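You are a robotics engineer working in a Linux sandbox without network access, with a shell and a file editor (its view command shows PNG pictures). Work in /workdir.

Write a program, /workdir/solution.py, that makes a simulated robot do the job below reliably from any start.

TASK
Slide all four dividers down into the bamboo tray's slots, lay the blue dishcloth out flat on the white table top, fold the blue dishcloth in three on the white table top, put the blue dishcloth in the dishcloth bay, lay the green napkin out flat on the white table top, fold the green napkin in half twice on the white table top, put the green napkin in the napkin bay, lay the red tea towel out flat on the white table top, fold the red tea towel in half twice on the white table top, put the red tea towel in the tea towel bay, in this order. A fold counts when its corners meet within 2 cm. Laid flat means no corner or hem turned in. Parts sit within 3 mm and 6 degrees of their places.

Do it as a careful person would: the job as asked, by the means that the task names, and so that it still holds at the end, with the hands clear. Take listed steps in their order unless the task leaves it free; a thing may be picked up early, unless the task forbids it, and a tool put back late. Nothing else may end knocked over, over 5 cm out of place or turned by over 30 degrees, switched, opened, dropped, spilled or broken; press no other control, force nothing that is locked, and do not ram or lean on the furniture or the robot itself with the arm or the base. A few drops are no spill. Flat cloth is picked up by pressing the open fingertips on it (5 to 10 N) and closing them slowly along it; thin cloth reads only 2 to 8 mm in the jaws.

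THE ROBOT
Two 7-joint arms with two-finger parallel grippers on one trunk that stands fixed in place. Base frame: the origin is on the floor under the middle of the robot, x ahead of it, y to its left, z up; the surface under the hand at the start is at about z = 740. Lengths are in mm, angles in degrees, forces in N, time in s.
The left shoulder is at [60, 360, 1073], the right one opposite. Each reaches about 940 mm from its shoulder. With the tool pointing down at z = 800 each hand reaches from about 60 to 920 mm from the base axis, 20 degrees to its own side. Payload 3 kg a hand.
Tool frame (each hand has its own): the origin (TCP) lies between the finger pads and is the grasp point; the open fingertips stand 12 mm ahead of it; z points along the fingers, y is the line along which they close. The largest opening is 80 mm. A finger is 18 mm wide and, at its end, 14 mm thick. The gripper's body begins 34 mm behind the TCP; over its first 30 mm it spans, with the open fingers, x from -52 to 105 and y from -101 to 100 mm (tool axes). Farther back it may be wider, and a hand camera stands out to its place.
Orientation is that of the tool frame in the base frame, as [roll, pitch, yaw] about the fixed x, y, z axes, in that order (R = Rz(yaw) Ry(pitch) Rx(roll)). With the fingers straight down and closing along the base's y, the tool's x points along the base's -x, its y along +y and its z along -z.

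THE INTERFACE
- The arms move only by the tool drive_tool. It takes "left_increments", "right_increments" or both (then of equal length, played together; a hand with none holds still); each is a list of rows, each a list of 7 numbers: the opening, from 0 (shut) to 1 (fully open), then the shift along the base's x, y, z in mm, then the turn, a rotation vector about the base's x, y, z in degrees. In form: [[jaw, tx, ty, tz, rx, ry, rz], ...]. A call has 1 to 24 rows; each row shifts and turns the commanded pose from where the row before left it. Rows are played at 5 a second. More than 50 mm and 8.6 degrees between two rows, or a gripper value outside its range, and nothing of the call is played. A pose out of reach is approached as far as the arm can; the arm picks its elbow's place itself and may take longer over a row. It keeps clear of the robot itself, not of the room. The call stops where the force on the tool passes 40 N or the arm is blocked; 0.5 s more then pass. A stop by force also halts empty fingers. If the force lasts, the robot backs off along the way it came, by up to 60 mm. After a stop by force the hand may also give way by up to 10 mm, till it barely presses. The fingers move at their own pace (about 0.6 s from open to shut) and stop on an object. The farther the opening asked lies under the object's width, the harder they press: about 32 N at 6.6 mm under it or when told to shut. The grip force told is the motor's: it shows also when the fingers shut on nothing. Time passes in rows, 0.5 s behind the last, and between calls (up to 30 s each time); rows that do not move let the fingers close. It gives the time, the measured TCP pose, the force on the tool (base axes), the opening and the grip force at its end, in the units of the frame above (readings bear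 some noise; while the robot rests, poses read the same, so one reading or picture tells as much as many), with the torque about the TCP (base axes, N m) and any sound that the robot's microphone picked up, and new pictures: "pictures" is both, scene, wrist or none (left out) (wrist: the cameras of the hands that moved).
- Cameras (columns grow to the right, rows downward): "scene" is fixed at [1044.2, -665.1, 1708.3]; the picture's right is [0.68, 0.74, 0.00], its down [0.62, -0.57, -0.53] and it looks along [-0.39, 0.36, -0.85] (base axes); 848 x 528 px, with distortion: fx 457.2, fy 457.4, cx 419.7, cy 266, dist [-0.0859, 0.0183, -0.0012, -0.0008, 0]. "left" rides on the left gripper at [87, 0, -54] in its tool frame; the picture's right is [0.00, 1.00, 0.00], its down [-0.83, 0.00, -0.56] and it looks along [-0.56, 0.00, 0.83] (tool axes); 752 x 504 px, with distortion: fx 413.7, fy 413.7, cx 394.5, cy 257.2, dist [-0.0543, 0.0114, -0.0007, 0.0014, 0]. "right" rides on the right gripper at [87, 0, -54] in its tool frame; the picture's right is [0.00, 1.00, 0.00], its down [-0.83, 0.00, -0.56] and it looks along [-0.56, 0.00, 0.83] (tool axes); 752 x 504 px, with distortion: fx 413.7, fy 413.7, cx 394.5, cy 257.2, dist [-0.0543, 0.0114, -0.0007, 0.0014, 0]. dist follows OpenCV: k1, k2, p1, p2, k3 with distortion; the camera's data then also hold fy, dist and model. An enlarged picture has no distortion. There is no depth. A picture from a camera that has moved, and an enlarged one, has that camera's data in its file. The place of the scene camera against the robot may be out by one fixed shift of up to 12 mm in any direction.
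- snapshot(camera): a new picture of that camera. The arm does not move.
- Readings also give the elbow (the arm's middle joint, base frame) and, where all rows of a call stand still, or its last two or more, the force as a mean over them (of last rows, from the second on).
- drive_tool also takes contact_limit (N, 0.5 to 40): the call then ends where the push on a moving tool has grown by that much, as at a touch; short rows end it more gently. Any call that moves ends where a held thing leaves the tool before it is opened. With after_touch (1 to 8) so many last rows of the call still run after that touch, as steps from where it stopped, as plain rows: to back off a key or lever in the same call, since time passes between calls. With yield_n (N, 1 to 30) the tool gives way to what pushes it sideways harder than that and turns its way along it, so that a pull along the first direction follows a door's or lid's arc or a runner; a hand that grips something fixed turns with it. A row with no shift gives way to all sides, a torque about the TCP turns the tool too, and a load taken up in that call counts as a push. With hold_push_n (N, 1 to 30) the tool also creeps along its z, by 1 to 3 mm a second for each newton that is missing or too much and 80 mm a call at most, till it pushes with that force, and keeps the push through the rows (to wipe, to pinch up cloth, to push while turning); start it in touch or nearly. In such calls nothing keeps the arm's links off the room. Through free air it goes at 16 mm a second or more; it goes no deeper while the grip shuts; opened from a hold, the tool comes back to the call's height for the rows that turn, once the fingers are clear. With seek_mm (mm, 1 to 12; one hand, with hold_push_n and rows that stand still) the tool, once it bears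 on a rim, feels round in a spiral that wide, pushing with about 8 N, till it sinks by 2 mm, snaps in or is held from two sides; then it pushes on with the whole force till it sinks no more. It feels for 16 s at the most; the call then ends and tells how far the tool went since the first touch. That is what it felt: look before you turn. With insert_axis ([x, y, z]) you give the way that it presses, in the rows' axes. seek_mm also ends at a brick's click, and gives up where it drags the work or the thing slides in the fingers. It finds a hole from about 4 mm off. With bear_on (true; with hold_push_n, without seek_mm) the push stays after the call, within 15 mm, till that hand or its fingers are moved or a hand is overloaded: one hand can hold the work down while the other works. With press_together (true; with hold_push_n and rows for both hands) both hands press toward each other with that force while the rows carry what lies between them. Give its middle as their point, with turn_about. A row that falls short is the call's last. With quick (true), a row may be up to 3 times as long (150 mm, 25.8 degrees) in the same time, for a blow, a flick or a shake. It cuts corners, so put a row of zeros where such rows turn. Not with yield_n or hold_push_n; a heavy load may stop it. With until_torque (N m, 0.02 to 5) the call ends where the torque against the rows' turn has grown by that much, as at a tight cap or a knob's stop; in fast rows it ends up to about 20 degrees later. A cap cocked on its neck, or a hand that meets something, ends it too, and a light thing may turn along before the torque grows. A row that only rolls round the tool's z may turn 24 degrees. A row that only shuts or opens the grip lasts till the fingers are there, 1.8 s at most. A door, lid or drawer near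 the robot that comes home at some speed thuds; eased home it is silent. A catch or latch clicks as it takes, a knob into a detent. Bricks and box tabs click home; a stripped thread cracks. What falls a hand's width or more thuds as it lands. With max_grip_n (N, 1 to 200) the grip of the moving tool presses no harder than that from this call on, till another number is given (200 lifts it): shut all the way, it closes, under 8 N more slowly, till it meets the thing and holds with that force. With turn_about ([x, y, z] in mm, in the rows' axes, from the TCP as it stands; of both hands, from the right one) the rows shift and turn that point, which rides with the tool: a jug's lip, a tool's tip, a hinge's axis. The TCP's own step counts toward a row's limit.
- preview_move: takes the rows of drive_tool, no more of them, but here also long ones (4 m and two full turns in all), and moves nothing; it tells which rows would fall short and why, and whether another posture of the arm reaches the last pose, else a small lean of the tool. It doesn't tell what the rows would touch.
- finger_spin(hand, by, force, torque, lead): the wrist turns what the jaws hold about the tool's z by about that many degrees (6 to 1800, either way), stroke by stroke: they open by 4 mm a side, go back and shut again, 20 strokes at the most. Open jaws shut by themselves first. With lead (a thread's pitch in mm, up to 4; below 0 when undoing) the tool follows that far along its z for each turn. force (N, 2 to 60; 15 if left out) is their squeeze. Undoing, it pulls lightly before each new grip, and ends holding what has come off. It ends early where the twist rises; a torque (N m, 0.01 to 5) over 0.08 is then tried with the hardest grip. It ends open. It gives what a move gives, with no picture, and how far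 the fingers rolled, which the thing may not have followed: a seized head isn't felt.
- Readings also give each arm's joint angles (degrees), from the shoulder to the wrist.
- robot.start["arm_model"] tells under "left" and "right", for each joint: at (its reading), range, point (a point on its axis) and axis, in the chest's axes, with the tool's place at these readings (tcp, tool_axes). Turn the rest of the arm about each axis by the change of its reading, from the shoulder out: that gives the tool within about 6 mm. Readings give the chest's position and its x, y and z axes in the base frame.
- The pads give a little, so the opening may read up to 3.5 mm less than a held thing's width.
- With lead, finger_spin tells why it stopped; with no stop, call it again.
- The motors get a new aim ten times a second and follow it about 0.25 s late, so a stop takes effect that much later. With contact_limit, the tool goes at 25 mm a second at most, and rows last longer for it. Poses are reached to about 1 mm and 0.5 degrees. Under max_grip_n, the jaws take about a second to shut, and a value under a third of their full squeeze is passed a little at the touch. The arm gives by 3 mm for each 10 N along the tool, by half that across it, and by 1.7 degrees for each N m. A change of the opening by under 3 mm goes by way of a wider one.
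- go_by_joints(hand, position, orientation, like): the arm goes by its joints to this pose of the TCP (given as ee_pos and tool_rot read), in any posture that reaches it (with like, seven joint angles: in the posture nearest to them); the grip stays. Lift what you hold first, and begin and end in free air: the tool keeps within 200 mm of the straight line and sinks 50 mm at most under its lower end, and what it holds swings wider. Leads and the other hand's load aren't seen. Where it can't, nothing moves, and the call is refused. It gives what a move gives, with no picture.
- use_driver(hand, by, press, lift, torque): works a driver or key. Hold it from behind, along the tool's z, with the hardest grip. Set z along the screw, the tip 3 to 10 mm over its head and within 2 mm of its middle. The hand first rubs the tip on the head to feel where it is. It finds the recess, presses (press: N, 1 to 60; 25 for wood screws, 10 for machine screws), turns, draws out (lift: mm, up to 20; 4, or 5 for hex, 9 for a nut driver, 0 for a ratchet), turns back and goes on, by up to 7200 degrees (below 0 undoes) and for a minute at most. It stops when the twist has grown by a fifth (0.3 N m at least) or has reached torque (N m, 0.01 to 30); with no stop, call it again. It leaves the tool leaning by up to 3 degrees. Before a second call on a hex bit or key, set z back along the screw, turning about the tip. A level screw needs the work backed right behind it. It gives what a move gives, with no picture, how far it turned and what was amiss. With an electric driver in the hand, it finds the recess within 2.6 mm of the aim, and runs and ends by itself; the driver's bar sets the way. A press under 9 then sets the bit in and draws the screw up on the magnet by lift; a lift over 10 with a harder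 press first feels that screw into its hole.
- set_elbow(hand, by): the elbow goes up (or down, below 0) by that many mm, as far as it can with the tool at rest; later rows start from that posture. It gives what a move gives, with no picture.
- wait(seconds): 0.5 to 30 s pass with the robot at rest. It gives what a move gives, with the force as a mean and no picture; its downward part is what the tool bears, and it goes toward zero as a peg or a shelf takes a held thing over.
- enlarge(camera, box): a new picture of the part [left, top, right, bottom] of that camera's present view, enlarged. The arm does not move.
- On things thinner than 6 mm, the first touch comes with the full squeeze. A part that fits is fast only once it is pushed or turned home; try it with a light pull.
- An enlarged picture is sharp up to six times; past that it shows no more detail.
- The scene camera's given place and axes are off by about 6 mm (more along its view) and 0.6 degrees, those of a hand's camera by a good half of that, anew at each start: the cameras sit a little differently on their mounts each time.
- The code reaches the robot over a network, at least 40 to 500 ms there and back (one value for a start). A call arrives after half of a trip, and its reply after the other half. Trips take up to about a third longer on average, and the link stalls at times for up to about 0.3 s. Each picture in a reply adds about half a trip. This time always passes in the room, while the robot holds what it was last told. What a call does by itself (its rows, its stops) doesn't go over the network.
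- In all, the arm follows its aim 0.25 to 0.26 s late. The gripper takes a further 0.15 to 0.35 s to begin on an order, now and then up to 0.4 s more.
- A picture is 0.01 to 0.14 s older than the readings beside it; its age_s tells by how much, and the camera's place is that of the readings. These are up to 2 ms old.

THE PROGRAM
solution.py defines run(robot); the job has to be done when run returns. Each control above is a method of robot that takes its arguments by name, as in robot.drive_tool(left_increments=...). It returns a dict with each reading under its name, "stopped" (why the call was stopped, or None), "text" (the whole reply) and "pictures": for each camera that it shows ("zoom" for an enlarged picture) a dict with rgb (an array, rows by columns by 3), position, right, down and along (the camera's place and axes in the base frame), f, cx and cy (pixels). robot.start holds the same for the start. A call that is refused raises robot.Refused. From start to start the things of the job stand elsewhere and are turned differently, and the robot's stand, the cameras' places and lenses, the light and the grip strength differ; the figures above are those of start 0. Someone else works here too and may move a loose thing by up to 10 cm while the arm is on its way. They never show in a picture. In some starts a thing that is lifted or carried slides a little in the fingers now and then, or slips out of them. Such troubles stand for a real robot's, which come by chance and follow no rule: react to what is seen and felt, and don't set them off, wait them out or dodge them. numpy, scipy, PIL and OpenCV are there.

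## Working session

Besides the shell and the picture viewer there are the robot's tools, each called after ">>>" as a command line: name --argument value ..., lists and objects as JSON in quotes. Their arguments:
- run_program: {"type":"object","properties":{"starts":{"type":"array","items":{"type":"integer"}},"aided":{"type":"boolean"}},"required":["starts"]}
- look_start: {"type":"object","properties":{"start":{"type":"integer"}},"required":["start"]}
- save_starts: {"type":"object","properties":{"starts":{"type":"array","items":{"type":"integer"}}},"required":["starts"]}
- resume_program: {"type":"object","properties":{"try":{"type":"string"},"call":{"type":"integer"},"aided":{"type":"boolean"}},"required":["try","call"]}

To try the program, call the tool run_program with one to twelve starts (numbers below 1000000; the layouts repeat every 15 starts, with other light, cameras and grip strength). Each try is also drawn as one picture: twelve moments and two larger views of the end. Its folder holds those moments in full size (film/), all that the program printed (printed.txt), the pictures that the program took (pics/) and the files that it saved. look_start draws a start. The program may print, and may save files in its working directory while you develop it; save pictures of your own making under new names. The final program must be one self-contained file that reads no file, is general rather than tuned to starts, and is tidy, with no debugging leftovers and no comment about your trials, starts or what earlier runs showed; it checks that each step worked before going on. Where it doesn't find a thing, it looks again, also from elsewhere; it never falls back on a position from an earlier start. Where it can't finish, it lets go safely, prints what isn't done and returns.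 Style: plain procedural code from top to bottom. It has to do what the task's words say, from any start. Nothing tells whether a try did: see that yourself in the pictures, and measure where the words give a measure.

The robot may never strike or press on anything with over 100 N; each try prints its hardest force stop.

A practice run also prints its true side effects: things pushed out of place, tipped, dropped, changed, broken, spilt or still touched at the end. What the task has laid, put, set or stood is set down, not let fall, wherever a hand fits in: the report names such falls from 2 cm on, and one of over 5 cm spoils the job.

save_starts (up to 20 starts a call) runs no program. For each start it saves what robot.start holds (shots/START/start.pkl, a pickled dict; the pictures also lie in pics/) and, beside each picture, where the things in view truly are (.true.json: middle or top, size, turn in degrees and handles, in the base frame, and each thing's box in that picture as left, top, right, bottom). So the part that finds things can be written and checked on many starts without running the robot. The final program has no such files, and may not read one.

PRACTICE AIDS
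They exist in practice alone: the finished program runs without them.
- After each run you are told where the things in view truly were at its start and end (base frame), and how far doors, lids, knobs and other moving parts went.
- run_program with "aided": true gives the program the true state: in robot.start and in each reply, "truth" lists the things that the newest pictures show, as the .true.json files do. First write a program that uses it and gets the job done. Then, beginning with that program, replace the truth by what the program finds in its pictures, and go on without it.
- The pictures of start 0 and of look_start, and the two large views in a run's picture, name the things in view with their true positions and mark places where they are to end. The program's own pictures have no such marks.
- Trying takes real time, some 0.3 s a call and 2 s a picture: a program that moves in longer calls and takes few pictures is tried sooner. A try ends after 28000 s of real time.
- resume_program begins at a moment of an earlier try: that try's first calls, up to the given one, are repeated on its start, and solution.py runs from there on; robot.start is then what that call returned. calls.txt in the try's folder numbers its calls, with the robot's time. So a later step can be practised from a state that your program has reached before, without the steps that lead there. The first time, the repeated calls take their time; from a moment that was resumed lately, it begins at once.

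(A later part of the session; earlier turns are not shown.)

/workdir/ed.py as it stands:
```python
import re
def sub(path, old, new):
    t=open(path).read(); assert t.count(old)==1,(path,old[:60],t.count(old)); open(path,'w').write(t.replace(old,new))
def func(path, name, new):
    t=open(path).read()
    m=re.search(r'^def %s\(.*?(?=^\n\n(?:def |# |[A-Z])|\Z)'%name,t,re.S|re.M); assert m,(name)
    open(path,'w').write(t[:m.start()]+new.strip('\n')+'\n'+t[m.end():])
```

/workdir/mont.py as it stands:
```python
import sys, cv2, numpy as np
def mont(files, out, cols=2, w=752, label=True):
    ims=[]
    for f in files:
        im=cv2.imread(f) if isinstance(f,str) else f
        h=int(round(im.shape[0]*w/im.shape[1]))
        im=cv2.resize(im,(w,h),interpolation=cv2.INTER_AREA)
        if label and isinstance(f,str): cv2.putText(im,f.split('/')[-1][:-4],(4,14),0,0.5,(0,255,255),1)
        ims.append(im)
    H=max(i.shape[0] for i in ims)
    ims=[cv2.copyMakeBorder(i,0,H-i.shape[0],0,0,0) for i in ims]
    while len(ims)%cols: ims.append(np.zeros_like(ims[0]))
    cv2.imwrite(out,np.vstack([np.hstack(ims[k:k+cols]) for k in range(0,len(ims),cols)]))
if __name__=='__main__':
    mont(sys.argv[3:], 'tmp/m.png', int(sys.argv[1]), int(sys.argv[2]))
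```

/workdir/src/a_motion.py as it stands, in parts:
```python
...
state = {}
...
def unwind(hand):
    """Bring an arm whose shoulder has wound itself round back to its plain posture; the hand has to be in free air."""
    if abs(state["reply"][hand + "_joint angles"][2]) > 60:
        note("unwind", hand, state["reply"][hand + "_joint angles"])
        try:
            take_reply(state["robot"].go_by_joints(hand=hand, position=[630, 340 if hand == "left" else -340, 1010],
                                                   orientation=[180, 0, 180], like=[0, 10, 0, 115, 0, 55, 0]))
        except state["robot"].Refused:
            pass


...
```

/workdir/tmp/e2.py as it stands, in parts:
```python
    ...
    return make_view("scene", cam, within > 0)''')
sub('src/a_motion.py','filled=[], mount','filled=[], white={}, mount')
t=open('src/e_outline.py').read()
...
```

View /workdir/tmp/m.png

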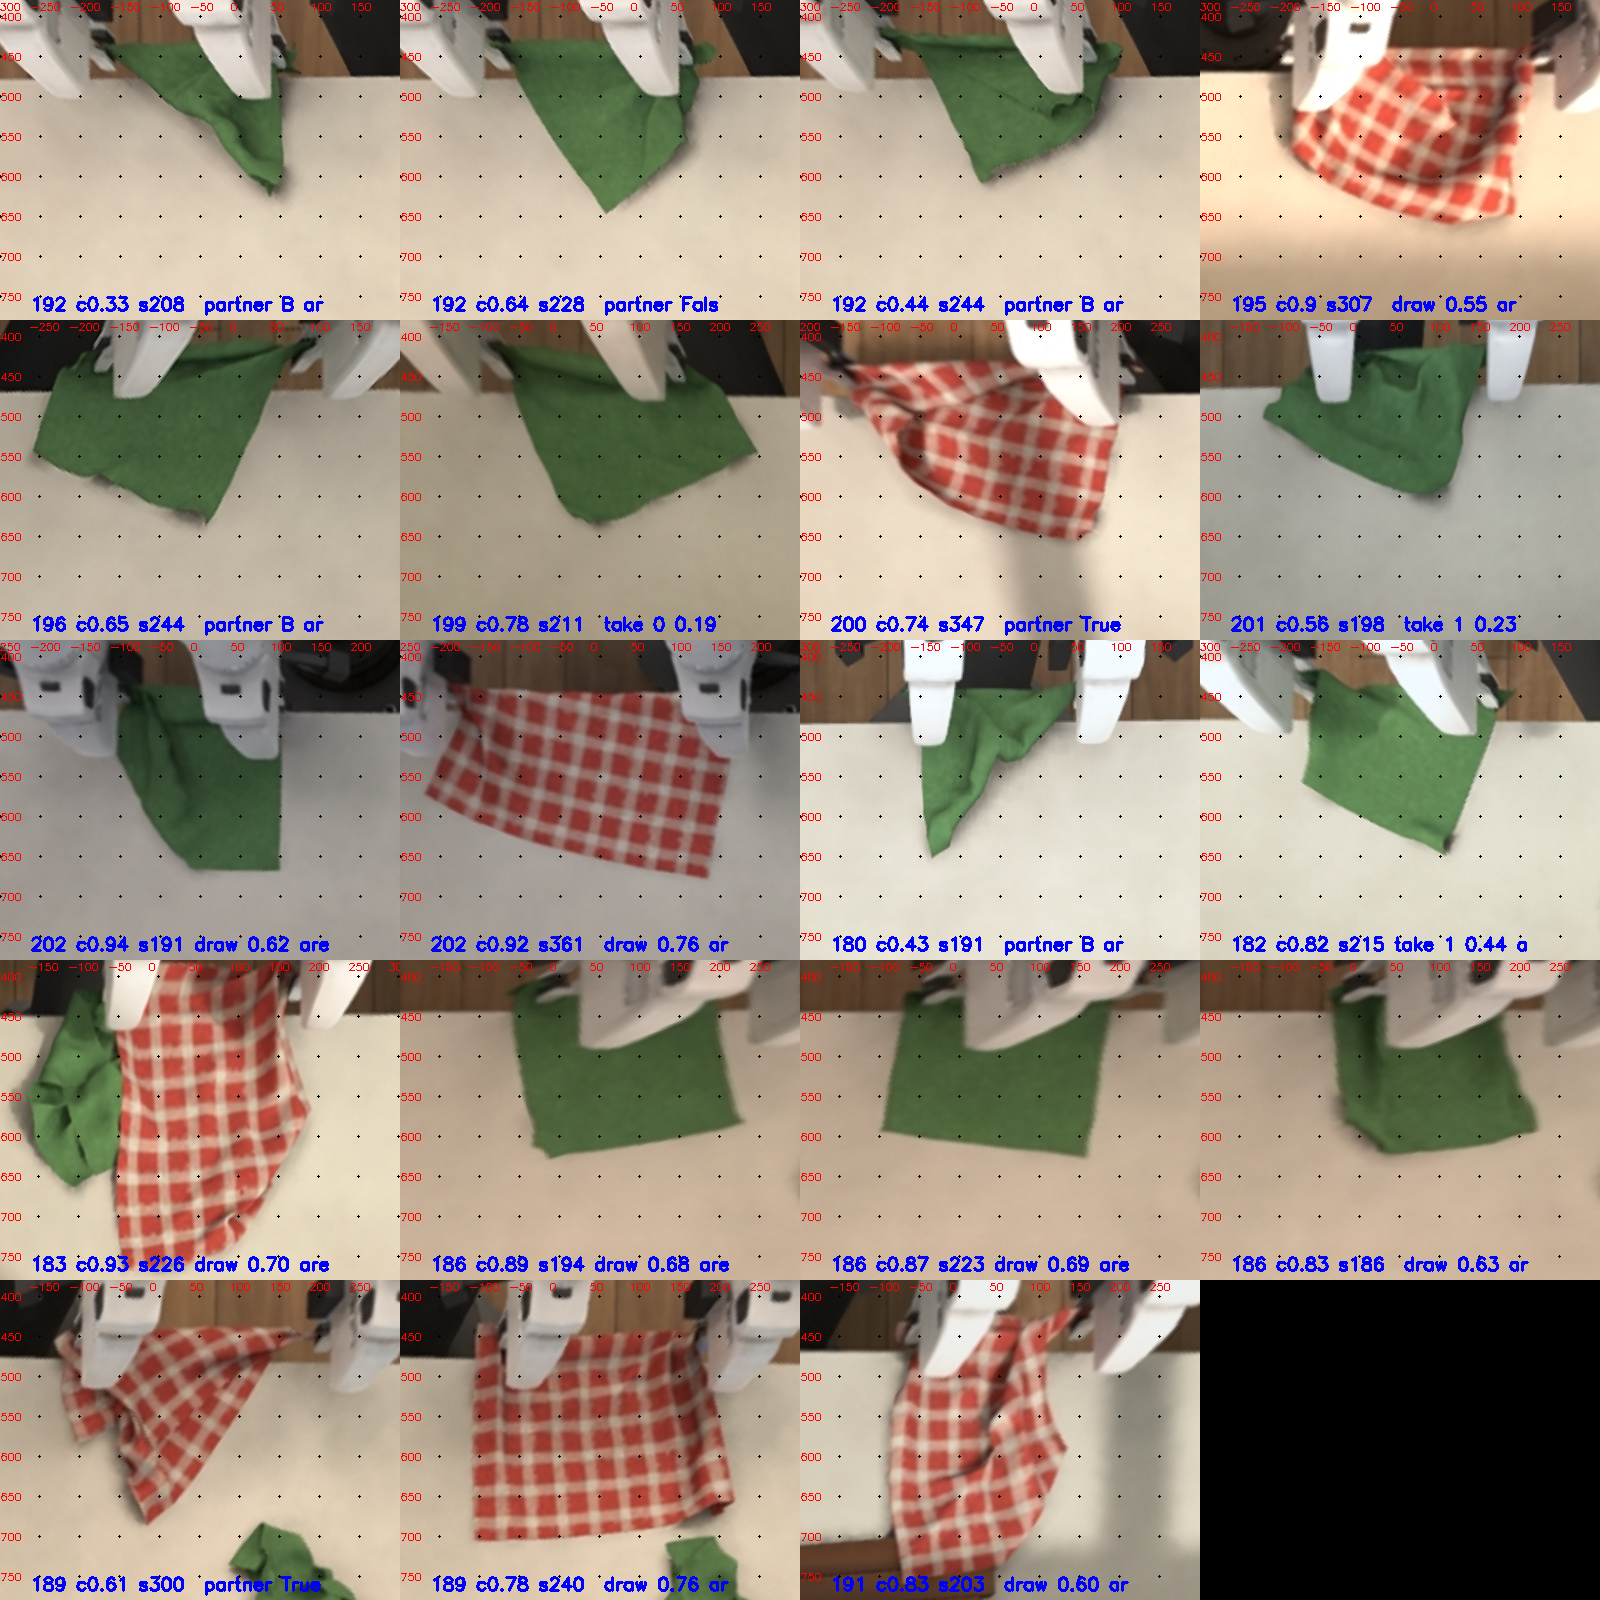

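```bash
cd /workdir && grep -n -E "unwind|folded once|ridge|down" runs/040_start203/notes.txt | cut -c1-220 | tail -12; awk '$1>=304 && $1<=332' runs/040_start203/calls.log | cut -c1-420; grep -h unwind runs/040_start*/notes.txt | cut -c1-120 | head -50
```

```text
110:[306 735] down [[2.2, [-0.3, 0.3, 0.4]], [2.3, [-0.6, 0.3, 1.2]]] 
111:[309 741] shot 22 flat > folded once area 50015 at [668.6 -46.1] [132.5 381.5 130.  375.9] [6.8 5.5]
113:[317 774] ridge 30 [3.9, 3.9] [-0.8 -0.7 25.1] [-0.4  0.8 18.9] None
116:[322 785] down [[3.8, [0.1, -3.1, -2.2]], [3.9, [0.4, 2.8, 2.5]]] stopped in row 1 (left hand): the arm was blocked (forearm o
117:[328 797] shot 23 folded once > crumpled area 20929 at [657.2 -50.3] [161.1 136.5 142.7 140. ] [6.2 8.6]
122:[339 832] unwind left [-71.4, -6.1, 113.5, 116.0, -27.8, 39.1, -118.3]
304 real 1519 sim 726.5 drive_tool rows 1 {} | l [619.1, 119.4, 760.2] [-179.9, 0.2, 90.1] f [0.0, 0.2, -0.2] w 2.6 j [-16, 50, 39, 109, -49, 40, -36] | r [622.9, -229.7, 759.0] [-179.8, 0.2, -89.9] f [0.0, -0.4, -0.4] w 2.3 j [-6, 38, 17, 118, -24, 27, -61] || stops so far: 4, the hardest at 40 N
305 real 1535 sim 731.8 drive_tool rows 23 {} | l [862.6, 4.4, 880.0] [145.8, -12.6, 49.2] f [0.7, 0.3, -0.3] w 2.4 j [2, 72, 39, 56, -58, 30, -85] | r [615.7, -241.1, 881.1] [-180.0, 0.2, -134.8] f [0.3, 0.5, -0.4] w 2.3 j [-6, 20, 18, 123, -10, 38, -26] || stops so far: 4, the hardest at 40 N
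306 real 1546 sim 734.8 drive_tool rows 10 {} | l [752.4, 115.8, 764.7] [179.7, 0.1, 45.0] f [-0.3, 0.3, 0.4] w 2.2 j [-10, 68, 43, 74, -49, 56, -94] | r [506.6, -132.9, 763.5] [-180.0, 0.1, -134.8] f [-0.6, 0.3, 1.2] w 2.3 j [11, 29, 13, 134, -20, 18, -4] || stops so far: 4, the hardest at 40 N
307 real 1552 sim 736.9 drive_tool rows 7 {} | l [738.6, 129.6, 761.7] [-179.9, 0.1, 44.9] f [-0.17, 0.06, -0.04] w 42.1 j [-14, 66, 44, 79, -51, 55, -92] | r [492.2, -117.2, 764.0] [-179.9, 0.2, -134.8] f [-0.39, 0.15, -0.02] w 42.4 j [14, 28, 12, 135, -20, 18, -1] || stops so far: 4, the hardest at 40 N
308 real 1554 sim 738.2 drive_tool rows 3 {} | l [739.6, 130.1, 851.1] [179.9, -0.1, 45.0] f [0.1, 0.7, 0.3] w 42.1 j [-16, 58, 48, 82, -46, 61, -94] | r [490.7, -118.9, 853.7] [-179.9, 0.2, -134.9] f [0.8, 0.4, 0.2] w 42.4 j [8, 14, 20, 139, -10, 28, -8] || stops so far: 4, the hardest at 40 N
309 real 1558 sim 741.2 drive_tool rows 11 {'pictures': 'wrist', 'quick': True} | l [419.2, 467.7, 1046.2] [179.8, 0.1, -179.8] f [1.0, 0.7, 0.7] w 42.1 j [-63, -40, 43, 150, 29, 64, -40] | r [559.1, -40.0, 1047.3] [179.9, -34.4, 0.5] f [0.1, 0.0, 0.3] w 79.9 j [6, 0, 28, 130, -44, 26, -110] || stops so far: 4, the hardest at 40 N
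310 real 1560 sim None enlarge rows 0 {'camera': 'right', 'box': [130, 12, 663, 369]}
311 real 1564 sim 746.6 drive_tool rows 15 {'quick': True} | l [630.6, -7.7, 841.1] [180.0, 7.8, 135.2] f [0.0, -0.5, 0.5] w 50.2 j [-110, -47, 138, 100, 47, 42, -40] | r [423.1, -468.7, 1050.5] [179.9, 0.0, 179.7] f [-0.2, -0.6, -0.2] w 79.9 j [-28, -29, 11, 150, 6, 58, -22] || stops so far: 4, the hardest at 40 N
312 real 1566 sim 748.4 drive_tool rows 5 {} | l [630.9, -8.3, 762.4] [180.0, 7.8, 135.2] f [0.3, -0.4, 0.4] w 50.2 j [-114, -56, 144, 97, 53, 38, -44] || stops so far: 4, the hardest at 40 N
313 real 1572 sim 750.1 drive_tool rows 5 {'hold_push_n': 8} | l [632.4, -9.3, 755.1] [180.0, 7.8, 135.1] f [-0.78, 0.4, 4.69] w 50.2 j [-114, -57, 144, 96, 54, 37, -44] || stops so far: 4, the hardest at 40 N
314 real 1593 sim 757.6 drive_tool rows 3 {'hold_push_n': 8} | l [632.7, -9.5, 755.1] [-179.8, 8.1, 135.1] f [-0.84, 0.15, 8.03] w 7.3 j [-115, -56, 144, 96, 54, 37, -44] || stops so far: 4, the hardest at 40 N
315 real 1603 sim 761.4 drive_tool rows 15 {'quick': True} | r [690.5, -72.1, 765.2] [179.9, 21.9, -45.0] f [0.2, -0.3, 0.2] w 79.9 j [-1, 60, 29, 79, -6, 56, -114] || stops so far: 4, the hardest at 40 N
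316 real 1608 sim 763.0 drive_tool rows 4 {} | l [627.5, -7.8, 782.4] [180.0, 21.5, 134.8] f [1.0, 0.1, 0.3] w 3.9 j [-112, -51, 144, 104, 76, 26, -64] || stops so far: 4, the hardest at 40 N
317 real 1631 sim 773.6 drive_tool rows 12 {} | r [692.8, -70.7, 776.4] [179.9, 21.9, -45.0] f [0.2, 0.16, 0.19] w 3.9 j [-1, 59, 29, 79, -6, 57, -114] || stops so far: 4, the hardest at 40 N
318 real 1648 sim 778.5 drive_tool rows 15 {} | l [580.4, -7.4, 942.1] [179.7, 13.8, 90.6] f [-0.1, 0.3, 0.1] w 3.8 j [-110, -26, 140, 111, 40, 47, -83] | r [580.0, -96.5, 941.6] [-179.8, 13.5, -89.5] f [-1.2, 0.3, -1.5] w 3.9 j [-37, 28, 63, 123, -20, 39, -54] || stops so far: 4, the hardest at 40 N
319 real 1660 sim 782.0 drive_tool rows 11 {} | l [348.6, -3.1, 797.3] [179.8, 13.6, 90.3] f [-0.3, -3.4, -2.8] w 3.8 j [-98, -22, 156, 142, 71, 16, -97] | r [349.0, -94.6, 769.0] [-179.6, 13.8, -89.7] f [-0.5, 3.7, 2.1] w 3.9 j [6, 23, 28, 159, -5, -8, -54] || stops so far: 4, the hardest at 40 N ## left hand out of reach, approached as far as the arm can: row 11 (row 11: the arm would meet the other arm; short by 2
320 real 1662 sim 782.9 drive_tool rows 1 {} | l [348.6, -4.0, 791.5] [179.8, 13.6, 90.3] f [-0.3, -1.0, -1.2] w 3.8 j [-98, -23, 157, 141, 73, 16, -99] | r [346.6, -95.4, 765.2] [179.7, 13.7, -90.3] f [0.0, 1.3, 1.3] w 3.9 j [6, 24, 28, 159, -4, -8, -54] || stops so far: 4, the hardest at 40 N ## left hand out of reach, approached as far as the arm can: row 1 (row 1: the arm would meet the other arm; short by 26.0 m
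321 real 1665 sim 783.8 drive_tool rows 1 {} | l [348.6, -3.7, 791.5] [179.8, 13.6, 90.3] f [-0.4, -1.6, -1.8] w 3.8 j [-98, -23, 157, 141, 73, 16, -99] | r [346.3, -95.3, 765.2] [179.7, 13.3, -90.2] f [0.4, 2.0, 1.1] w 3.9 j [7, 24, 28, 159, -4, -7, -54] || stops so far: 4, the hardest at 40 N ## left hand out of reach, approached as far as the arm can: row 1 (row 1: the arm would meet the other arm; short by 26.0 m
322 real 1667 sim 784.7 drive_tool rows 21 {} | l [349.0, -4.4, 791.3] [179.8, 13.6, 90.3] f [0.1, -3.1, -2.2] w 3.8 j [-98, -23, 157, 141, 73, 16, -99] | r [346.6, -96.1, 764.8] [179.7, 13.2, -90.3] f [0.4, 2.8, 2.5] w 3.9 j [7, 24, 28, 159, -4, -7, -54] || stops so far: 5, the hardest at 40 N / stopped in row 1 (left hand): the arm was blocked (forearm on the other arm); the commanded pose is now the measured one #
323 real 1671 sim 786.0 drive_tool rows 2 {} | l [347.2, -4.2, 863.9] [179.8, 13.5, 90.2] f [0.1, -4.1, -2.7] w 3.8 j [-80, -11, 136, 148, 49, 19, -78] | r [344.7, -95.3, 834.4] [179.8, 13.3, -90.1] f [0.7, 3.9, 2.2] w 3.9 j [-31, 12, 67, 163, -2, 5, -53] || stops so far: 5, the hardest at 40 N ## the right forearm leant on something, up to 12 N
324 real 1682 sim 789.6 drive_tool rows 12 {} | l [690.7, -4.2, 864.3] [179.8, 13.6, 90.2] f [-0.3, -1.3, -0.9] w 3.8 j [-123, -51, 142, 86, 52, 55, -90] | r [692.8, -95.6, 836.5] [179.7, 13.2, -90.2] f [0.5, 2.0, 1.3] w 3.9 j [-18, 51, 44, 97, -31, 42, -54] || stops so far: 5, the hardest at 40 N
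325 real 1688 sim 791.4 drive_tool rows 3 {} | l [694.5, -5.0, 774.1] [179.8, 13.6, 90.3] f [-0.1, -0.2, 0.8] w 3.8 j [-136, -56, 160, 83, 42, 43, -87] | r [691.8, -96.6, 774.9] [179.8, 13.2, -90.2] f [-0.2, -1.5, 2.7] w 3.9 j [-15, 57, 40, 95, -34, 38, -53] || stops so far: 5, the hardest at 40 N
326 real 1692 sim 793.1 drive_tool rows 1 {} | l [694.3, -5.1, 774.4] [179.8, 13.7, 90.4] f [-0.05, -0.23, 0.06] w 60.0 j [-136, -56, 160, 83, 42, 43, -87] | r [691.3, -96.8, 774.8] [179.7, 13.1, -90.1] f [0.18, -0.07, 0.56] w 60.4 j [-15, 57, 40, 96, -34, 38, -53] || stops so far: 5, the hardest at 40 N
327 real 1694 sim 794.4 drive_tool rows 2 {} | l [692.7, -4.0, 842.4] [179.8, 13.7, 90.4] f [0.2, 0.5, -0.2] w 60.0 j [-132, -49, 155, 86, 42, 49, -86] | r [691.1, -96.4, 844.1] [179.7, 13.1, -90.1] f [-0.5, 1.2, 0.0] w 60.4 j [-18, 50, 44, 98, -30, 42, -54] || stops so far: 5, the hardest at 40 N
328 real 1697 sim 797.4 drive_tool rows 8 {'pictures': 'wrist', 'quick': True} | l [419.0, 471.9, 1052.0] [179.9, 0.3, -180.0] f [-0.4, 0.3, 0.0] w 60.0 j [-144, 44, 132, 149, -34, 68, 11] | r [527.4, -50.2, 1047.6] [-179.9, -34.2, -0.2] f [-1.2, -0.4, -0.1] w 80.1 j [-30, -12, 64, 138, -26, 21, -122] || stops so far: 5, the hardest at 40 N
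329 real 1699 sim None enlarge rows 0 {'camera': 'right', 'box': [252, 74, 531, 261]}
330 real 1701 sim 799.3 drive_tool rows 1 {'pictures': 'wrist', 'quick': True} | l [420.7, 468.6, 1048.5] [-179.9, -0.5, -179.9] f [-0.5, 0.0, 0.2] w 60.0 j [-144, 43, 131, 149, -34, 68, 11] | r [543.7, -48.8, 1129.4] [-179.9, -34.0, -0.1] f [-0.3, -0.2, 0.1] w 80.1 j [-18, -15, 51, 131, -14, 31, -134] || stops so far: 5, the hardest at 40 N
331 real 1703 sim 803.2 drive_tool rows 12 {'quick': True} | l [421.3, 467.2, 1047.5] [-179.9, -0.5, -179.9] f [-0.6, -0.2, 0.3] w 60.0 j [-144, 43, 131, 149, -34, 68, 11] | r [609.2, -90.2, 833.6] [179.8, -0.3, -140.5] f [0.5, -0.8, -0.3] w 41.9 j [-8, 37, 36, 112, -32, 41, 7] || stops so far: 5, the hardest at 40 N
332 real 1704 sim 804.7 drive_tool rows 4 {} | r [606.4, -86.3, 760.4] [-179.9, 0.0, -139.7] f [0.5, 0.1, 0.2] w 41.9 j [-3, 45, 29, 109, -37, 35, 10] || stops so far: 5, the hardest at 40 N
[228 576] unwind right [-87.2, 38.2, 120.9, 136.0, -68.6, 53.0, -109.8]
[190 511] unwind left [-94.6, 56.9, 115.3, 136.7, -78.4, 59.2, -123.6]
[201 552] unwind right [-56.0, -15.2, 95.4, 117.7, -12.9, 35.6, -127.9]
[234 625] unwind left [-74.1, 56.9, 97.8, 102.1, -74.7, 60.9, -144.9]
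[175 434] unwind right [-87.3, 36.9, 120.9, 135.5, -67.9, 52.5, -110.3]
[259 668] unwind right [-40.6, -29.0, 71.6, 130.7, 15.9, 30.0, -155.8]
[227 548] unwind left [-65.9, 29.8, 110.2, 126.1, -66.7, 55.0, -102.5]
[333 824] unwind left [-64.7, 30.4, 109.7, 125.4, -66.5, 55.9, -103.1]
[326 710] unwind right [-102.5, 31.9, 129.2, 138.6, -60.7, 44.1, -116.9]
[253 635] unwind left [-70.4, 32.7, 118.5, 131.0, -67.0, 58.6, -99.4]
[194 469] unwind left [-81.6, 42.7, 118.1, 134.6, -72.3, 58.2, -108.3]
[260 627] unwind right [-43.0, -32.5, 73.2, 129.7, 22.5, 32.0, -160.6]
[297 726] unwind left [-86.2, 22.6, 129.8, 132.4, -56.5, 48.9, -104.1]
[227 549] unwind right [-24.9, -8.0, 62.7, 124.1, -25.0, 34.7, -123.4]
[293 723] unwind left [-35.2, 12.2, 74.3, 124.8, -58.9, 36.9, -99.7]
[339 832] unwind left [-71.4, -6.1, 113.5, 116.0, -27.8, 39.1, -118.3]
```

```bash
cd /workdir && cat > tmp/wind.py <<'EOF'
import glob,re,numpy as np
rows=[]; brink=[]
for d in sorted(glob.glob('runs/040_start*')+glob.glob('runs/039_start*')):
    last={}
    for l in open(d+'/calls.log'):
        if 'go_by_joints' in l: last.pop(re.search(r"'hand': '(.)",l).group(1),None)
        cur={}
        for h,p,j in re.findall(r'\| ([lr]) (\[[^\]]*\]) .*? j (\[[^\]]*\])',l):
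            j=eval(j); p=eval(p); cur[h]=(p,j)
            if h in last and last[h][1]<-10 and abs(last[h][2])<=60 and p[2]<900: rows.append((abs(last[h][2]),last[h][1],abs(j[2]),h))
            last[h]=j
        if len(cur)==2 and all(p[0]<380 and p[2]<800 for p,j in cur.values()): brink.append((d[-3:],l.split()[0],cur['l'][1],cur['r'][1], l.split('##')[-1][:90] if '##' in l else ''))
rows.sort()
for lo in range(0,60,5):
    r=[x for x in rows if lo<=x[0]<lo+5]
    print(lo,len(r),sum(x[2]>70 for x in r), [x[2] for x in r][-12:])
for b in brink: print(*b)
EOF
python3 tmp/wind.py
```

```text
0 54 0 [22, 23, 4, 5, 12, 12, 14, 14, 15, 21, 29, 20]
5 55 0 [10, 16, 6, 10, 26, 10, 11, 24, 26, 28, 9, 1]
10 64 0 [29, 30, 31, 35, 28, 16, 2, 2, 12, 21, 12, 7]
15 58 0 [2, 6, 12, 32, 37, 37, 12, 9, 8, 9, 9, 10]
20 76 0 [38, 18, 9, 11, 18, 14, 15, 10, 12, 13, 14, 15]
25 77 0 [15, 9, 43, 15, 26, 27, 28, 13, 18, 18, 18, 16]
30 67 0 [23, 22, 19, 20, 27, 29, 30, 23, 21, 22, 21, 23]
35 51 2 [30, 25, 26, 37, 25, 27, 26, 21, 28, 47, 47, 28]
40 46 4 [145, 51, 43, 43, 35, 38, 34, 42, 37, 32, 26, 27]
45 34 3 [15, 37, 35, 38, 34, 35, 32, 39, 40, 45, 36, 35]
50 14 8 [40, 36, 134, 133, 115, 134, 134, 130, 137, 38, 122, 36]
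55 6 2 [37, 38, 35, 127, 35, 134]
184 231 [8, 24, 29, 159, 1, -8, -58] [39, 26, 17, 144, 43, 0, -80] 
193 170 [-25, 37, 45, 149, -88, 12, 10] [29, 27, 22, 147, 13, -2, -55] 
193 256 [9, 24, 23, 159, -20, -8, -41] [29, 27, 21, 147, 14, -2, -56] 
194 207 [-21, 35, 41, 149, -88, 9, 12] [34, 26, 20, 145, 35, -1, -73] 
194 296 [9, 24, 19, 157, -39, -7, -25] [25, 27, 21, 148, -12, -2, -36] 
195 228 [23, 28, 21, 147, -18, -2, -31] [6, 24, 34, 159, 16, -7, -69] 
195 352 [17, 30, 23, 144, -48, 0, -7] [8, 24, 38, 156, 42, -7, -90] 
196 212 [17, 30, 23, 144, -44, 0, -10] [12, 24, 36, 154, 52, -6, -98] 
196 318 [2, 35, 35, 140, -70, 8, 10] [9, 24, 38, 156, 48, -6, -95] 
197 267 [15, 30, 24, 143, -46, 2, -8] [12, 23, 35, 154, 53, -5, -99] 
197 367 [21, 28, 21, 145, -33, 0, -19] [10, 25, 37, 155, 53, -6, -100] 
199 179 [-22, 36, 42, 148, -88, 10, 12] [45, 26, 12, 142, 55, 3, -89] 
199 358 [7, 24, 28, 159, -3, -8, -55] [37, 26, 18, 144, 39, 0, -76] 
200 358 [8, 24, 28, 159, -5, -8, -53] [26, 28, 21, 148, -6, -3, -40] 
202 195 [18, 25, 22, 153, -11, -5, -42] [21, 25, 28, 152, 29, -5, -74] 
202 303 [11, 28, 21, 149, -54, -2, -6] [23, 25, 29, 151, 42, -4, -84] 
203 319 [-98, -22, 156, 142, 71, 16, -97] [6, 23, 28, 159, -5, -8, -54]  left hand out of reach, approached as far as the arm can: row 11 (row 11: the arm would m
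203 320 [-98, -23, 157, 141, 73, 16, -99] [6, 24, 28, 159, -4, -8, -54]  left hand out of reach, approached as far as the arm can: row 1 (row 1: the arm would mee
203 321 [-98, -23, 157, 141, 73, 16, -99] [7, 24, 28, 159, -4, -7, -54]  left hand out of reach, approached as far as the arm can: row 1 (row 1: the arm would mee
203 322 [-98, -23, 157, 141, 73, 16, -99] [7, 24, 28, 159, -4, -7, -54]  the left forearm leant on something, up to 12 N
```

```bash
cd /workdir && python3 - <<'EOF'
from ed import sub
sub('src/a_motion.py','''    """Bring an arm whose shoulder has wound itself round back to its plain posture; the hand has to be in free air."""
    if abs(state["reply"][hand + "_joint angles"][2]) > 60:
''','''    """Bring an arm whose shoulder has wound itself round, or is about to, back to its plain posture; the hand has to be in free air."""
    _, forward, twist = state["reply"][hand + "_joint angles"][:3]
    if abs(twist) > (60 if forward > -10 else 33):
''')
EOF
awk '/CLOTH green/,0' runs/040_start192/notes.txt | cut -c1-150; awk '/CLOTH green/,0' runs/040_start201/notes.txt | cut -c1-150; python3 mont.py 5 320 $(ls runs/040_start192/r*.png | tail -9) $(ls runs/040_start201/r*.png | tail -16)
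```

```text
[216 542] CLOTH green napkin
[218 546] shot 11 take 0 0.21 area 13353 at [901.5 281.9] [ 72.3 126.3 159.2 128.7] [18.9 15.4]
[223 558] pinch {'left': [60, 753.8, 2.9]}
[224 559] held {'left': [2.6, 14]}
[228 576] shot 12 partner False area 26820 at [690.  -17.7] [145.2 257.8 161.2 160.8] [30.4 37.6]
[228 576] unwind right [-87.2, 38.2, 120.9, 136.0, -68.6, 53.0, -109.8]
[233 591] pinch {'right': [60, 753.8, 11.3]}
[234 592] held {'right': [11.2, 0]}
[237 599] stretched 232 334 [2.7, 11.3] 
[241 610] shot 13 apex False area 27679 at [708.5 -47.8] [165.2 327.3 165.2 327.3] [ 79.3 112.3]
[245 621] pinch {'left': [42, 754.3, 2.3]}
[246 622] held {'left': [2.3, 1]}
[249 628] stretched 203 208 [2.4, 11.3] stopped in row 4 (right hand): the force on the tool changed by as muc
[252 635] covered 0.33 True
[260 659] shot 14 partner B area 29275 at [707.3 -58.1] [146.1 364.  188.2 144.9] [33.5 72. ]
[264 673] pinch {'left': [44, 756.3, 5.8]}
[265 675] held {'left': [2.1, 24]}
[268 681] stretched 219 248 [2.1, 11.3] stopped in row 7 (right hand): the force on the tool changed by as muc
[275 702] shot 15 partner True area 26164 at [702.5 -88.3] [141.9 299.5 141.9 299.5] [ 70.7 104.8]
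[279 718] pinch {'left': [42, 754.4, 5.0]}
[280 720] held {'left': [2.3, 0]}
[283 727] stretched 206 228 [2.4, 11.3] stopped in row 6 (right hand): the force on the tool changed by as muc
[286 734] covered 0.64 True
[294 758] shot 16 partner False area 17674 at [693.   15.5] [122.3 167.9  84.8 218. ] [10.7 11.9]
[298 772] pinch {'right': [60, 753.5, 1.8]}
[299 773] held {'right': [1.7, 0]}
[302 782] stretched 201 244 [2.4, 1.7] stopped in row 8 (right hand): the force on the tool changed by as muc
[305 788] covered 0.44 True
[313 813] shot 17 partner B area 29487 at [699.5 -52.4] [182.9 393.  158.1 136.7] [30.4 43.9]
[317 822] pinch {'left': [44, 754.8, 1.6]}
[318 823] held {'left': [1.6, 2]}
[321 830] stretched 242 270 [1.6, 1.7] stopped in row 7 (left hand): the force on the tool changed by as much
[329 848] shot 18 take 1 0.48 area 30038 at [734.5  -4.5] [200.4 372.3 163.8 100.3] [37.6 19. ]
[333 863] pinch {'right': [70, 754.1, 5.7]}
[338 881] shot 19 partner False area 13650 at [ 692.3 -166.1] [144.5  99.1  91.5 274.6] [30.6 50. ]
[344 893] pinch {'left': [60, 752.3, 2.2]}
[345 894] held {'left': [2.2, 0]}
[348 903] CAPPED
[181 412] CLOTH green napkin
[183 415] shot 9 take 0 0.18 area 11224 at [901.2 398.5] [129.4 121.   83.4 104. ] [20.9 14.3]
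[187 436] pinch {'left': [60, 756.5, 8.9]}
[188 437] held {'left': [2.8, 5]}
[193 454] shot 10 partner False area 12985 at [668.1 164.9] [ 89.6 206.9 126.1  92.8] [16.7 18.8]
[197 466] pinch {'right': [60, 754.1, 1.9]}
[198 467] held {'right': [1.9, 0]}
[201 474] stretched 136 164 [2.7, 1.9] stopped in row 6 (right hand): the force on the tool changed by as muc
[204 480] covered 0.23 True
[212 502] shot 11 partner True area 20078 at [699.2 -19.9] [127.3 150.8 122.6 310. ] [19.9 46.6]
[216 511] pinch {'left': [42, 753.7, 1.9]}
[217 512] held {'left': [1.9, 0]}
[220 518] stretched 199 261 [1.9, 1.9] stopped in row 10 (right hand): the force on the tool changed by as mu
[224 529] shot 12 apex False area 19003 at [745.8  64.7] [131.3 281.7 131.3 281.7] [65.3 90.6]
[229 549] shot 13 partner True area 14709 at [693.1  98. ] [102.4 265.9 102.4 265.9] [48.5 67.7]
[233 564] pinch {'right': [42, 753.8, 2.5]}
[234 565] held {'right': [2.5, 0]}
[237 571] stretched 219 249 [1.9, 2.5] stopped in row 7 (left hand): the force on the tool changed by as much
[244 591] shot 14 partner False area 18210 at [707.2 -15.7] [132.  260.3 132.  260.3] [60.7 69.3]
[249 600] pinch {'left': [60, 752.4, 2.4]}
[250 601] held {'left': [2.4, 0]}
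[253 608] stretched 207 248 [2.4, 2.5] stopped in row 8 (left hand): the force on the tool changed by as much
[260 627] shot 15 partner True area 23322 at [698.8  91.4] [120.  304.8 120.  304.8] [43.3 53.8]
[260 627] unwind right [-43.0, -32.5, 73.2, 129.7, 22.5, 32.0, -160.6]
[265 641] pinch {'right': [42, 754.1, 2.1]}
[266 642] held {'right': [2.1, 0]}
[269 648] stretched 191 198 [2.4, 2.1] stopped in row 4 (left hand): the force on the tool changed by as much
[272 654] covered 0.56 True
[279 668] shot 16 take 1 0.23 area 14092 at [613.1 -18.5] [151.6 171.7 111.3  88. ] [13.2 26.2]
[283 677] pinch {'left': [70, 758.2, 4.2]}
[288 694] shot 17 partner False area 8354 at [722.7 217.3] [ 94.2  84.6 154.2  55.5] [28.2 20. ]
[293 714] shot 18 partner True area 8667 at [704.5 216.5] [ 96.   98.8 162.   51.8] [24.2 11.8]
[297 726] shot 19 take 2 0.21 area 13172 at [714.5 229. ] [122.2  93.5 135.  125.6] [12.  12.7]
[297 726] unwind left [-86.2, 22.6, 129.8, 132.4, -56.5, 48.9, -104.1]
[302 743] pinch {'left': [42, 756.3, 7.0]}
[303 744] held {'left': [1.8, 0]}
[307 759] shot 20 partner False area 22558 at [703.3 106.5] [187.  241.9  89.7 204.3] [29.8 70.7]
[311 773] pinch {'right': [60, 753.6, 3.7]}
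[312 774] held {'right': [3.4, 0]}
[315 780] stretched 214 263 [1.8, 3.4] stopped in row 9 (right hand): the force on the tool changed by as muc
[319 790] shot 21 apex True area 28041 at [726.4  54.4] [184.  338.3 204.8  70.2] [20.5 39.9]
[323 800] pinch {'left': [42, 754.0, 2.0]}
[324 801] held {'left': [2.0, 0]}
[327 807] stretched 174 175 [2.0, 3.1] stopped in row 4 (right hand): the force on the tool changed by as muc
[330 813] covered 1.0 True
[333 819] shot 22 draw 0.59 area 36688 at [541.2  52.7] [197.8 219.1 191.6 164.9] [16.3 15.3]
[337 830] drawn 850 0 {'left': array([110.3,   2. ,   0. ]), 'right': array([110.5,  -2. ,   0. ])} None
[339 835] shot 23 take 3 0.81 area 50937 at [620.8  50.2] [248.8 218.9 251.1 190.1] [12.6 12.3]
[343 850] pinch {'left': [60, 753.4, 3.9], 'right': [60, 753.3, 2.5]}
[344 852] held {'left': [3.9, 0], 'right': [2.5, 0]}
[347 858] stretched 285 314 [4.1, 2.3] stopped in row 7 (right hand): the force on the tool changed by as muc
[351 868] shot 24 apex False area 24398 at [733.5  50. ] [127.2 322.2 152.6 134.4] [26.8 14.9]
[355 880] pinch {'right': [42, 755.0, 0.0]}
[356 881] held {'right': [0.0, 0]}
[360 891] shot 25 apex False area 24034 at [735.5  51.9] [110.2 330.6 165.2 144.3] [22.1 22.4]
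[364 902] pinch {'right': [42, 755.8, 1.9]}
[364 902] CAPPED
```

View /workdir/tmp/m.png

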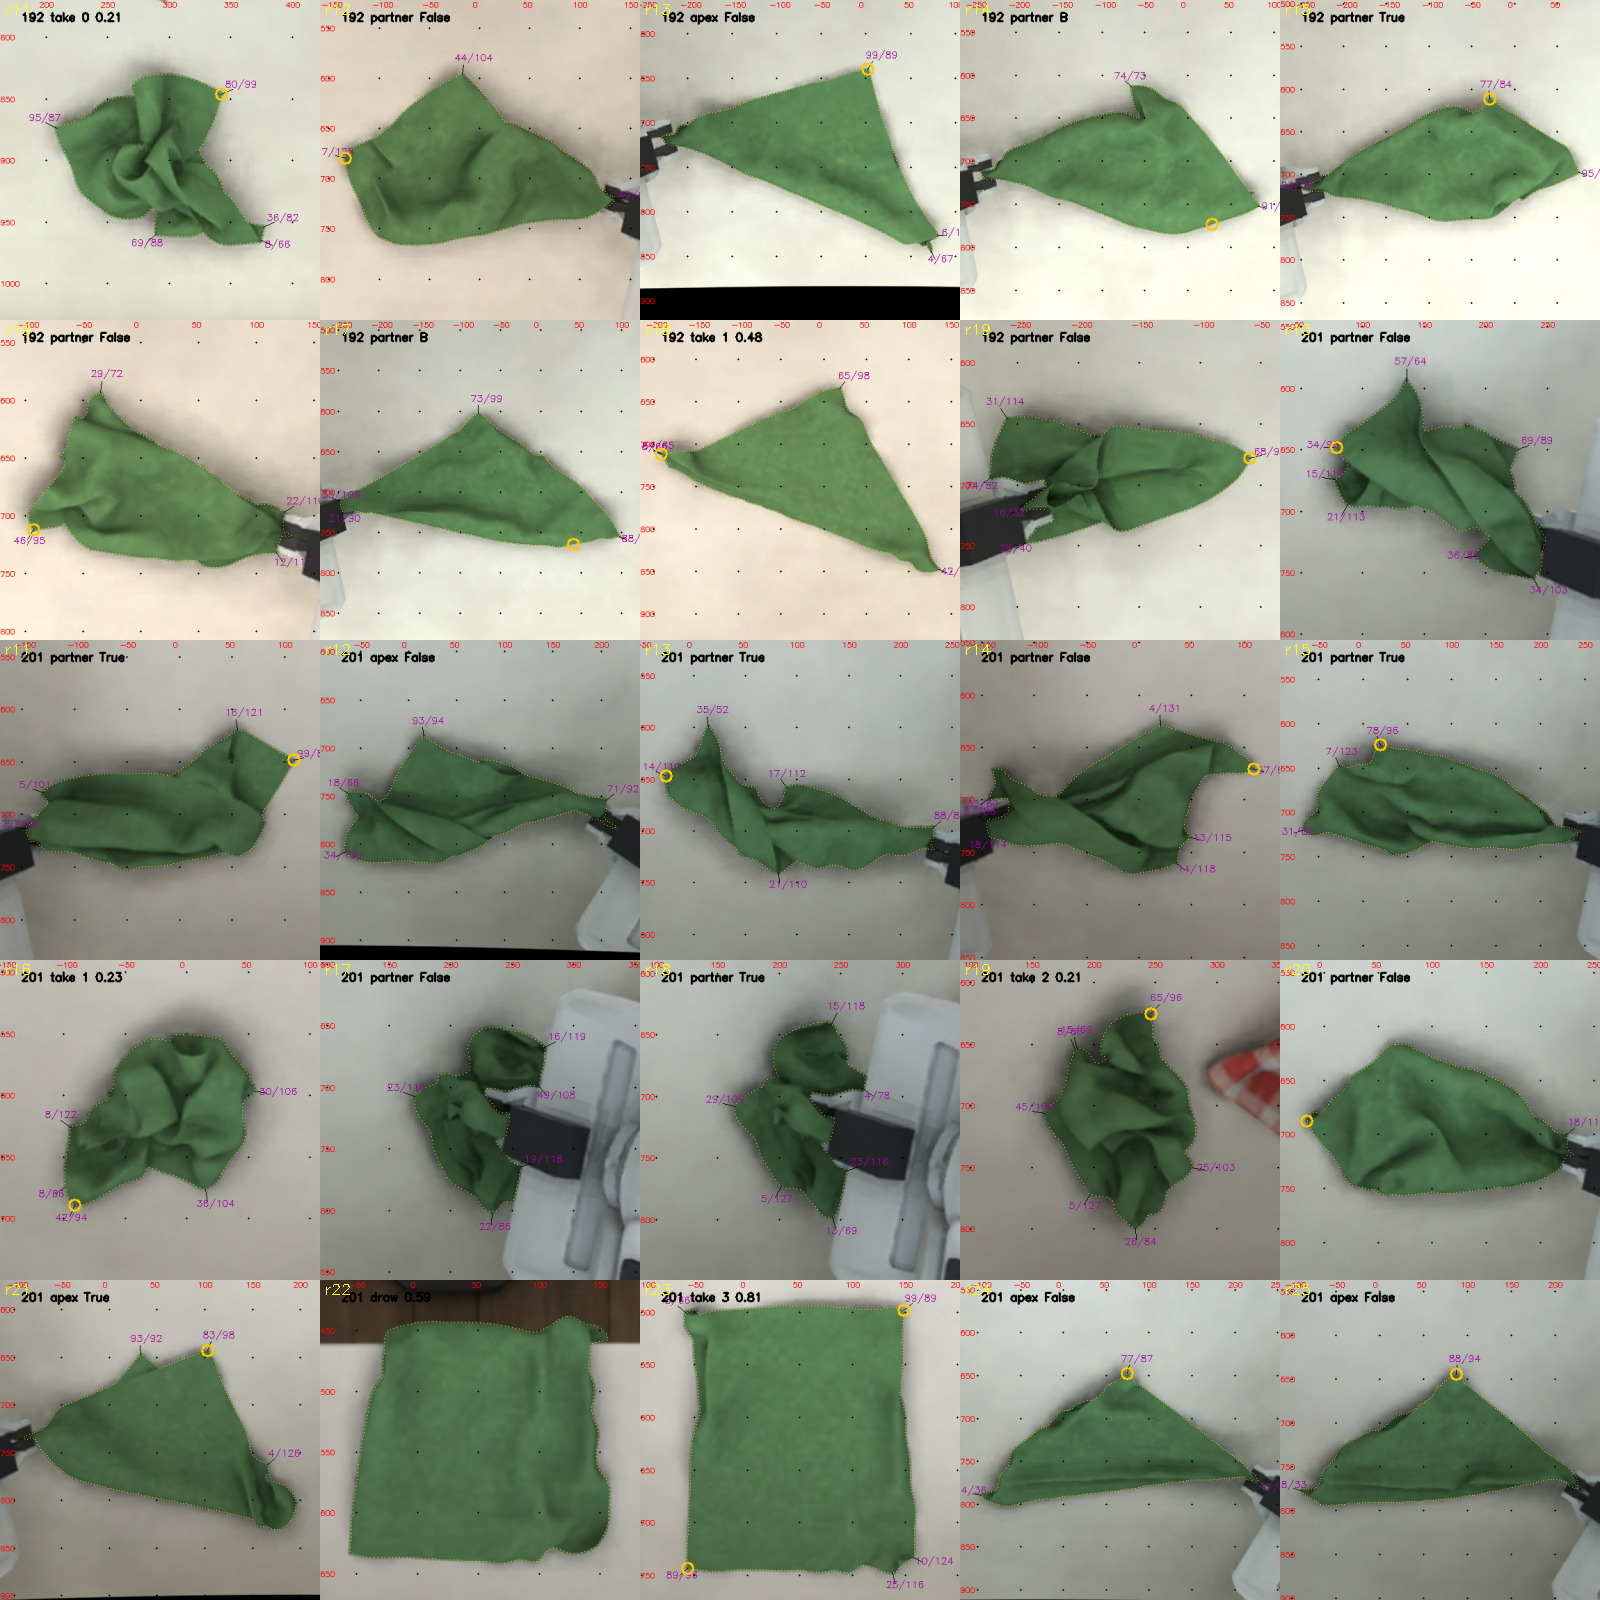

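```bash
cd /workdir && grep -H -E "pinch .*, 0\.[0-7]\]|across \[(0\.[0-7]|[0-9.]+, 0\.[0-7])" runs/040_start*/notes.txt runs/039_start*/notes.txt | cut -c1-200; echo; grep -h -c "pinch {'left.*right" runs/040_start*/notes.txt | paste -sd+ | bc
```

```text
runs/040_start197/notes.txt:[310 676] pinch {'right': [44, 753.8, 0.0]}
runs/040_start198/notes.txt:[147 346] pinch {'left': [49, 759.4, 0.0]}
runs/040_start198/notes.txt:[264 671] pinch {'left': [42, 753.6, 5.1], 'right': [42, 753.6, 0.2]}
runs/040_start199/notes.txt:[214 524] pinch {'right': [42, 754.1, 0.0]}
runs/040_start199/notes.txt:[368 948] pinch {'right': [42, 757.3, 0.0]}
runs/040_start200/notes.txt:[164 434] pinch {'right': [42, 755.2, 0.0]}
runs/040_start200/notes.txt:[333 909] pinch {'left': [42, 754.1, 0.0], 'right': [42, 754.0, 2.4]}
runs/040_start201/notes.txt:[355 880] pinch {'right': [42, 755.0, 0.0]}
runs/040_start203/notes.txt:[272 650] pinch {'left': [42, 754.1, 0.0], 'right': [42, 754.0, 2.4]}
runs/039_start180/notes.txt:[41 124] pinch {'right': [44, 753.7, 0.4]}
runs/039_start180/notes.txt:[208 523] pinch {'left': [42, 755.0, 0.0], 'right': [42, 754.6, 2.0]}
runs/039_start180/notes.txt:[237 594] pinch {'left': [42, 753.7, 4.4], 'right': [42, 753.4, 0.0]}
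runs/039_start182/notes.txt:[106 315] pinch {'left': [42, 753.6, 0.0], 'right': [42, 755.4, 1.3]}
runs/039_start182/notes.txt:[169 486] pinch {'right': [42, 754.1, 0.0]}
runs/039_start183/notes.txt:[177 469] pinch {'right': [42, 757.1, 0.0]}
runs/039_start184/notes.txt:[54 162] pinch {'left': [42, 754.1, 0.0]}
runs/039_start184/notes.txt:[132 360] pinch {'right': [42, 755.3, 0.1]}
runs/039_start185/notes.txt:[42 125] pinch {'left': [60, 756.7, 0.0]}
runs/039_start186/notes.txt:[53 157] pinch {'right': [42, 754.1, 0.0]}
runs/039_start186/notes.txt:[244 627] pinch {'left': [42, 754.4, 0.1]}
runs/039_start188/notes.txt:[105 263] pinch {'left': [60, 752.3, 0.1], 'right': [60, 753.5, 2.0]}
runs/039_start188/notes.txt:[253 616] pinch {'left': [42, 754.8, 1.6], 'right': [42, 754.7, 0.1]}
runs/039_start189/notes.txt:[141 362] pinch {'right': [42, 757.1, 0.0]}
runs/039_start190/notes.txt:[38 114] pinch {'right': [44, 753.5, 0.0]}
bash: bc: command not found
```

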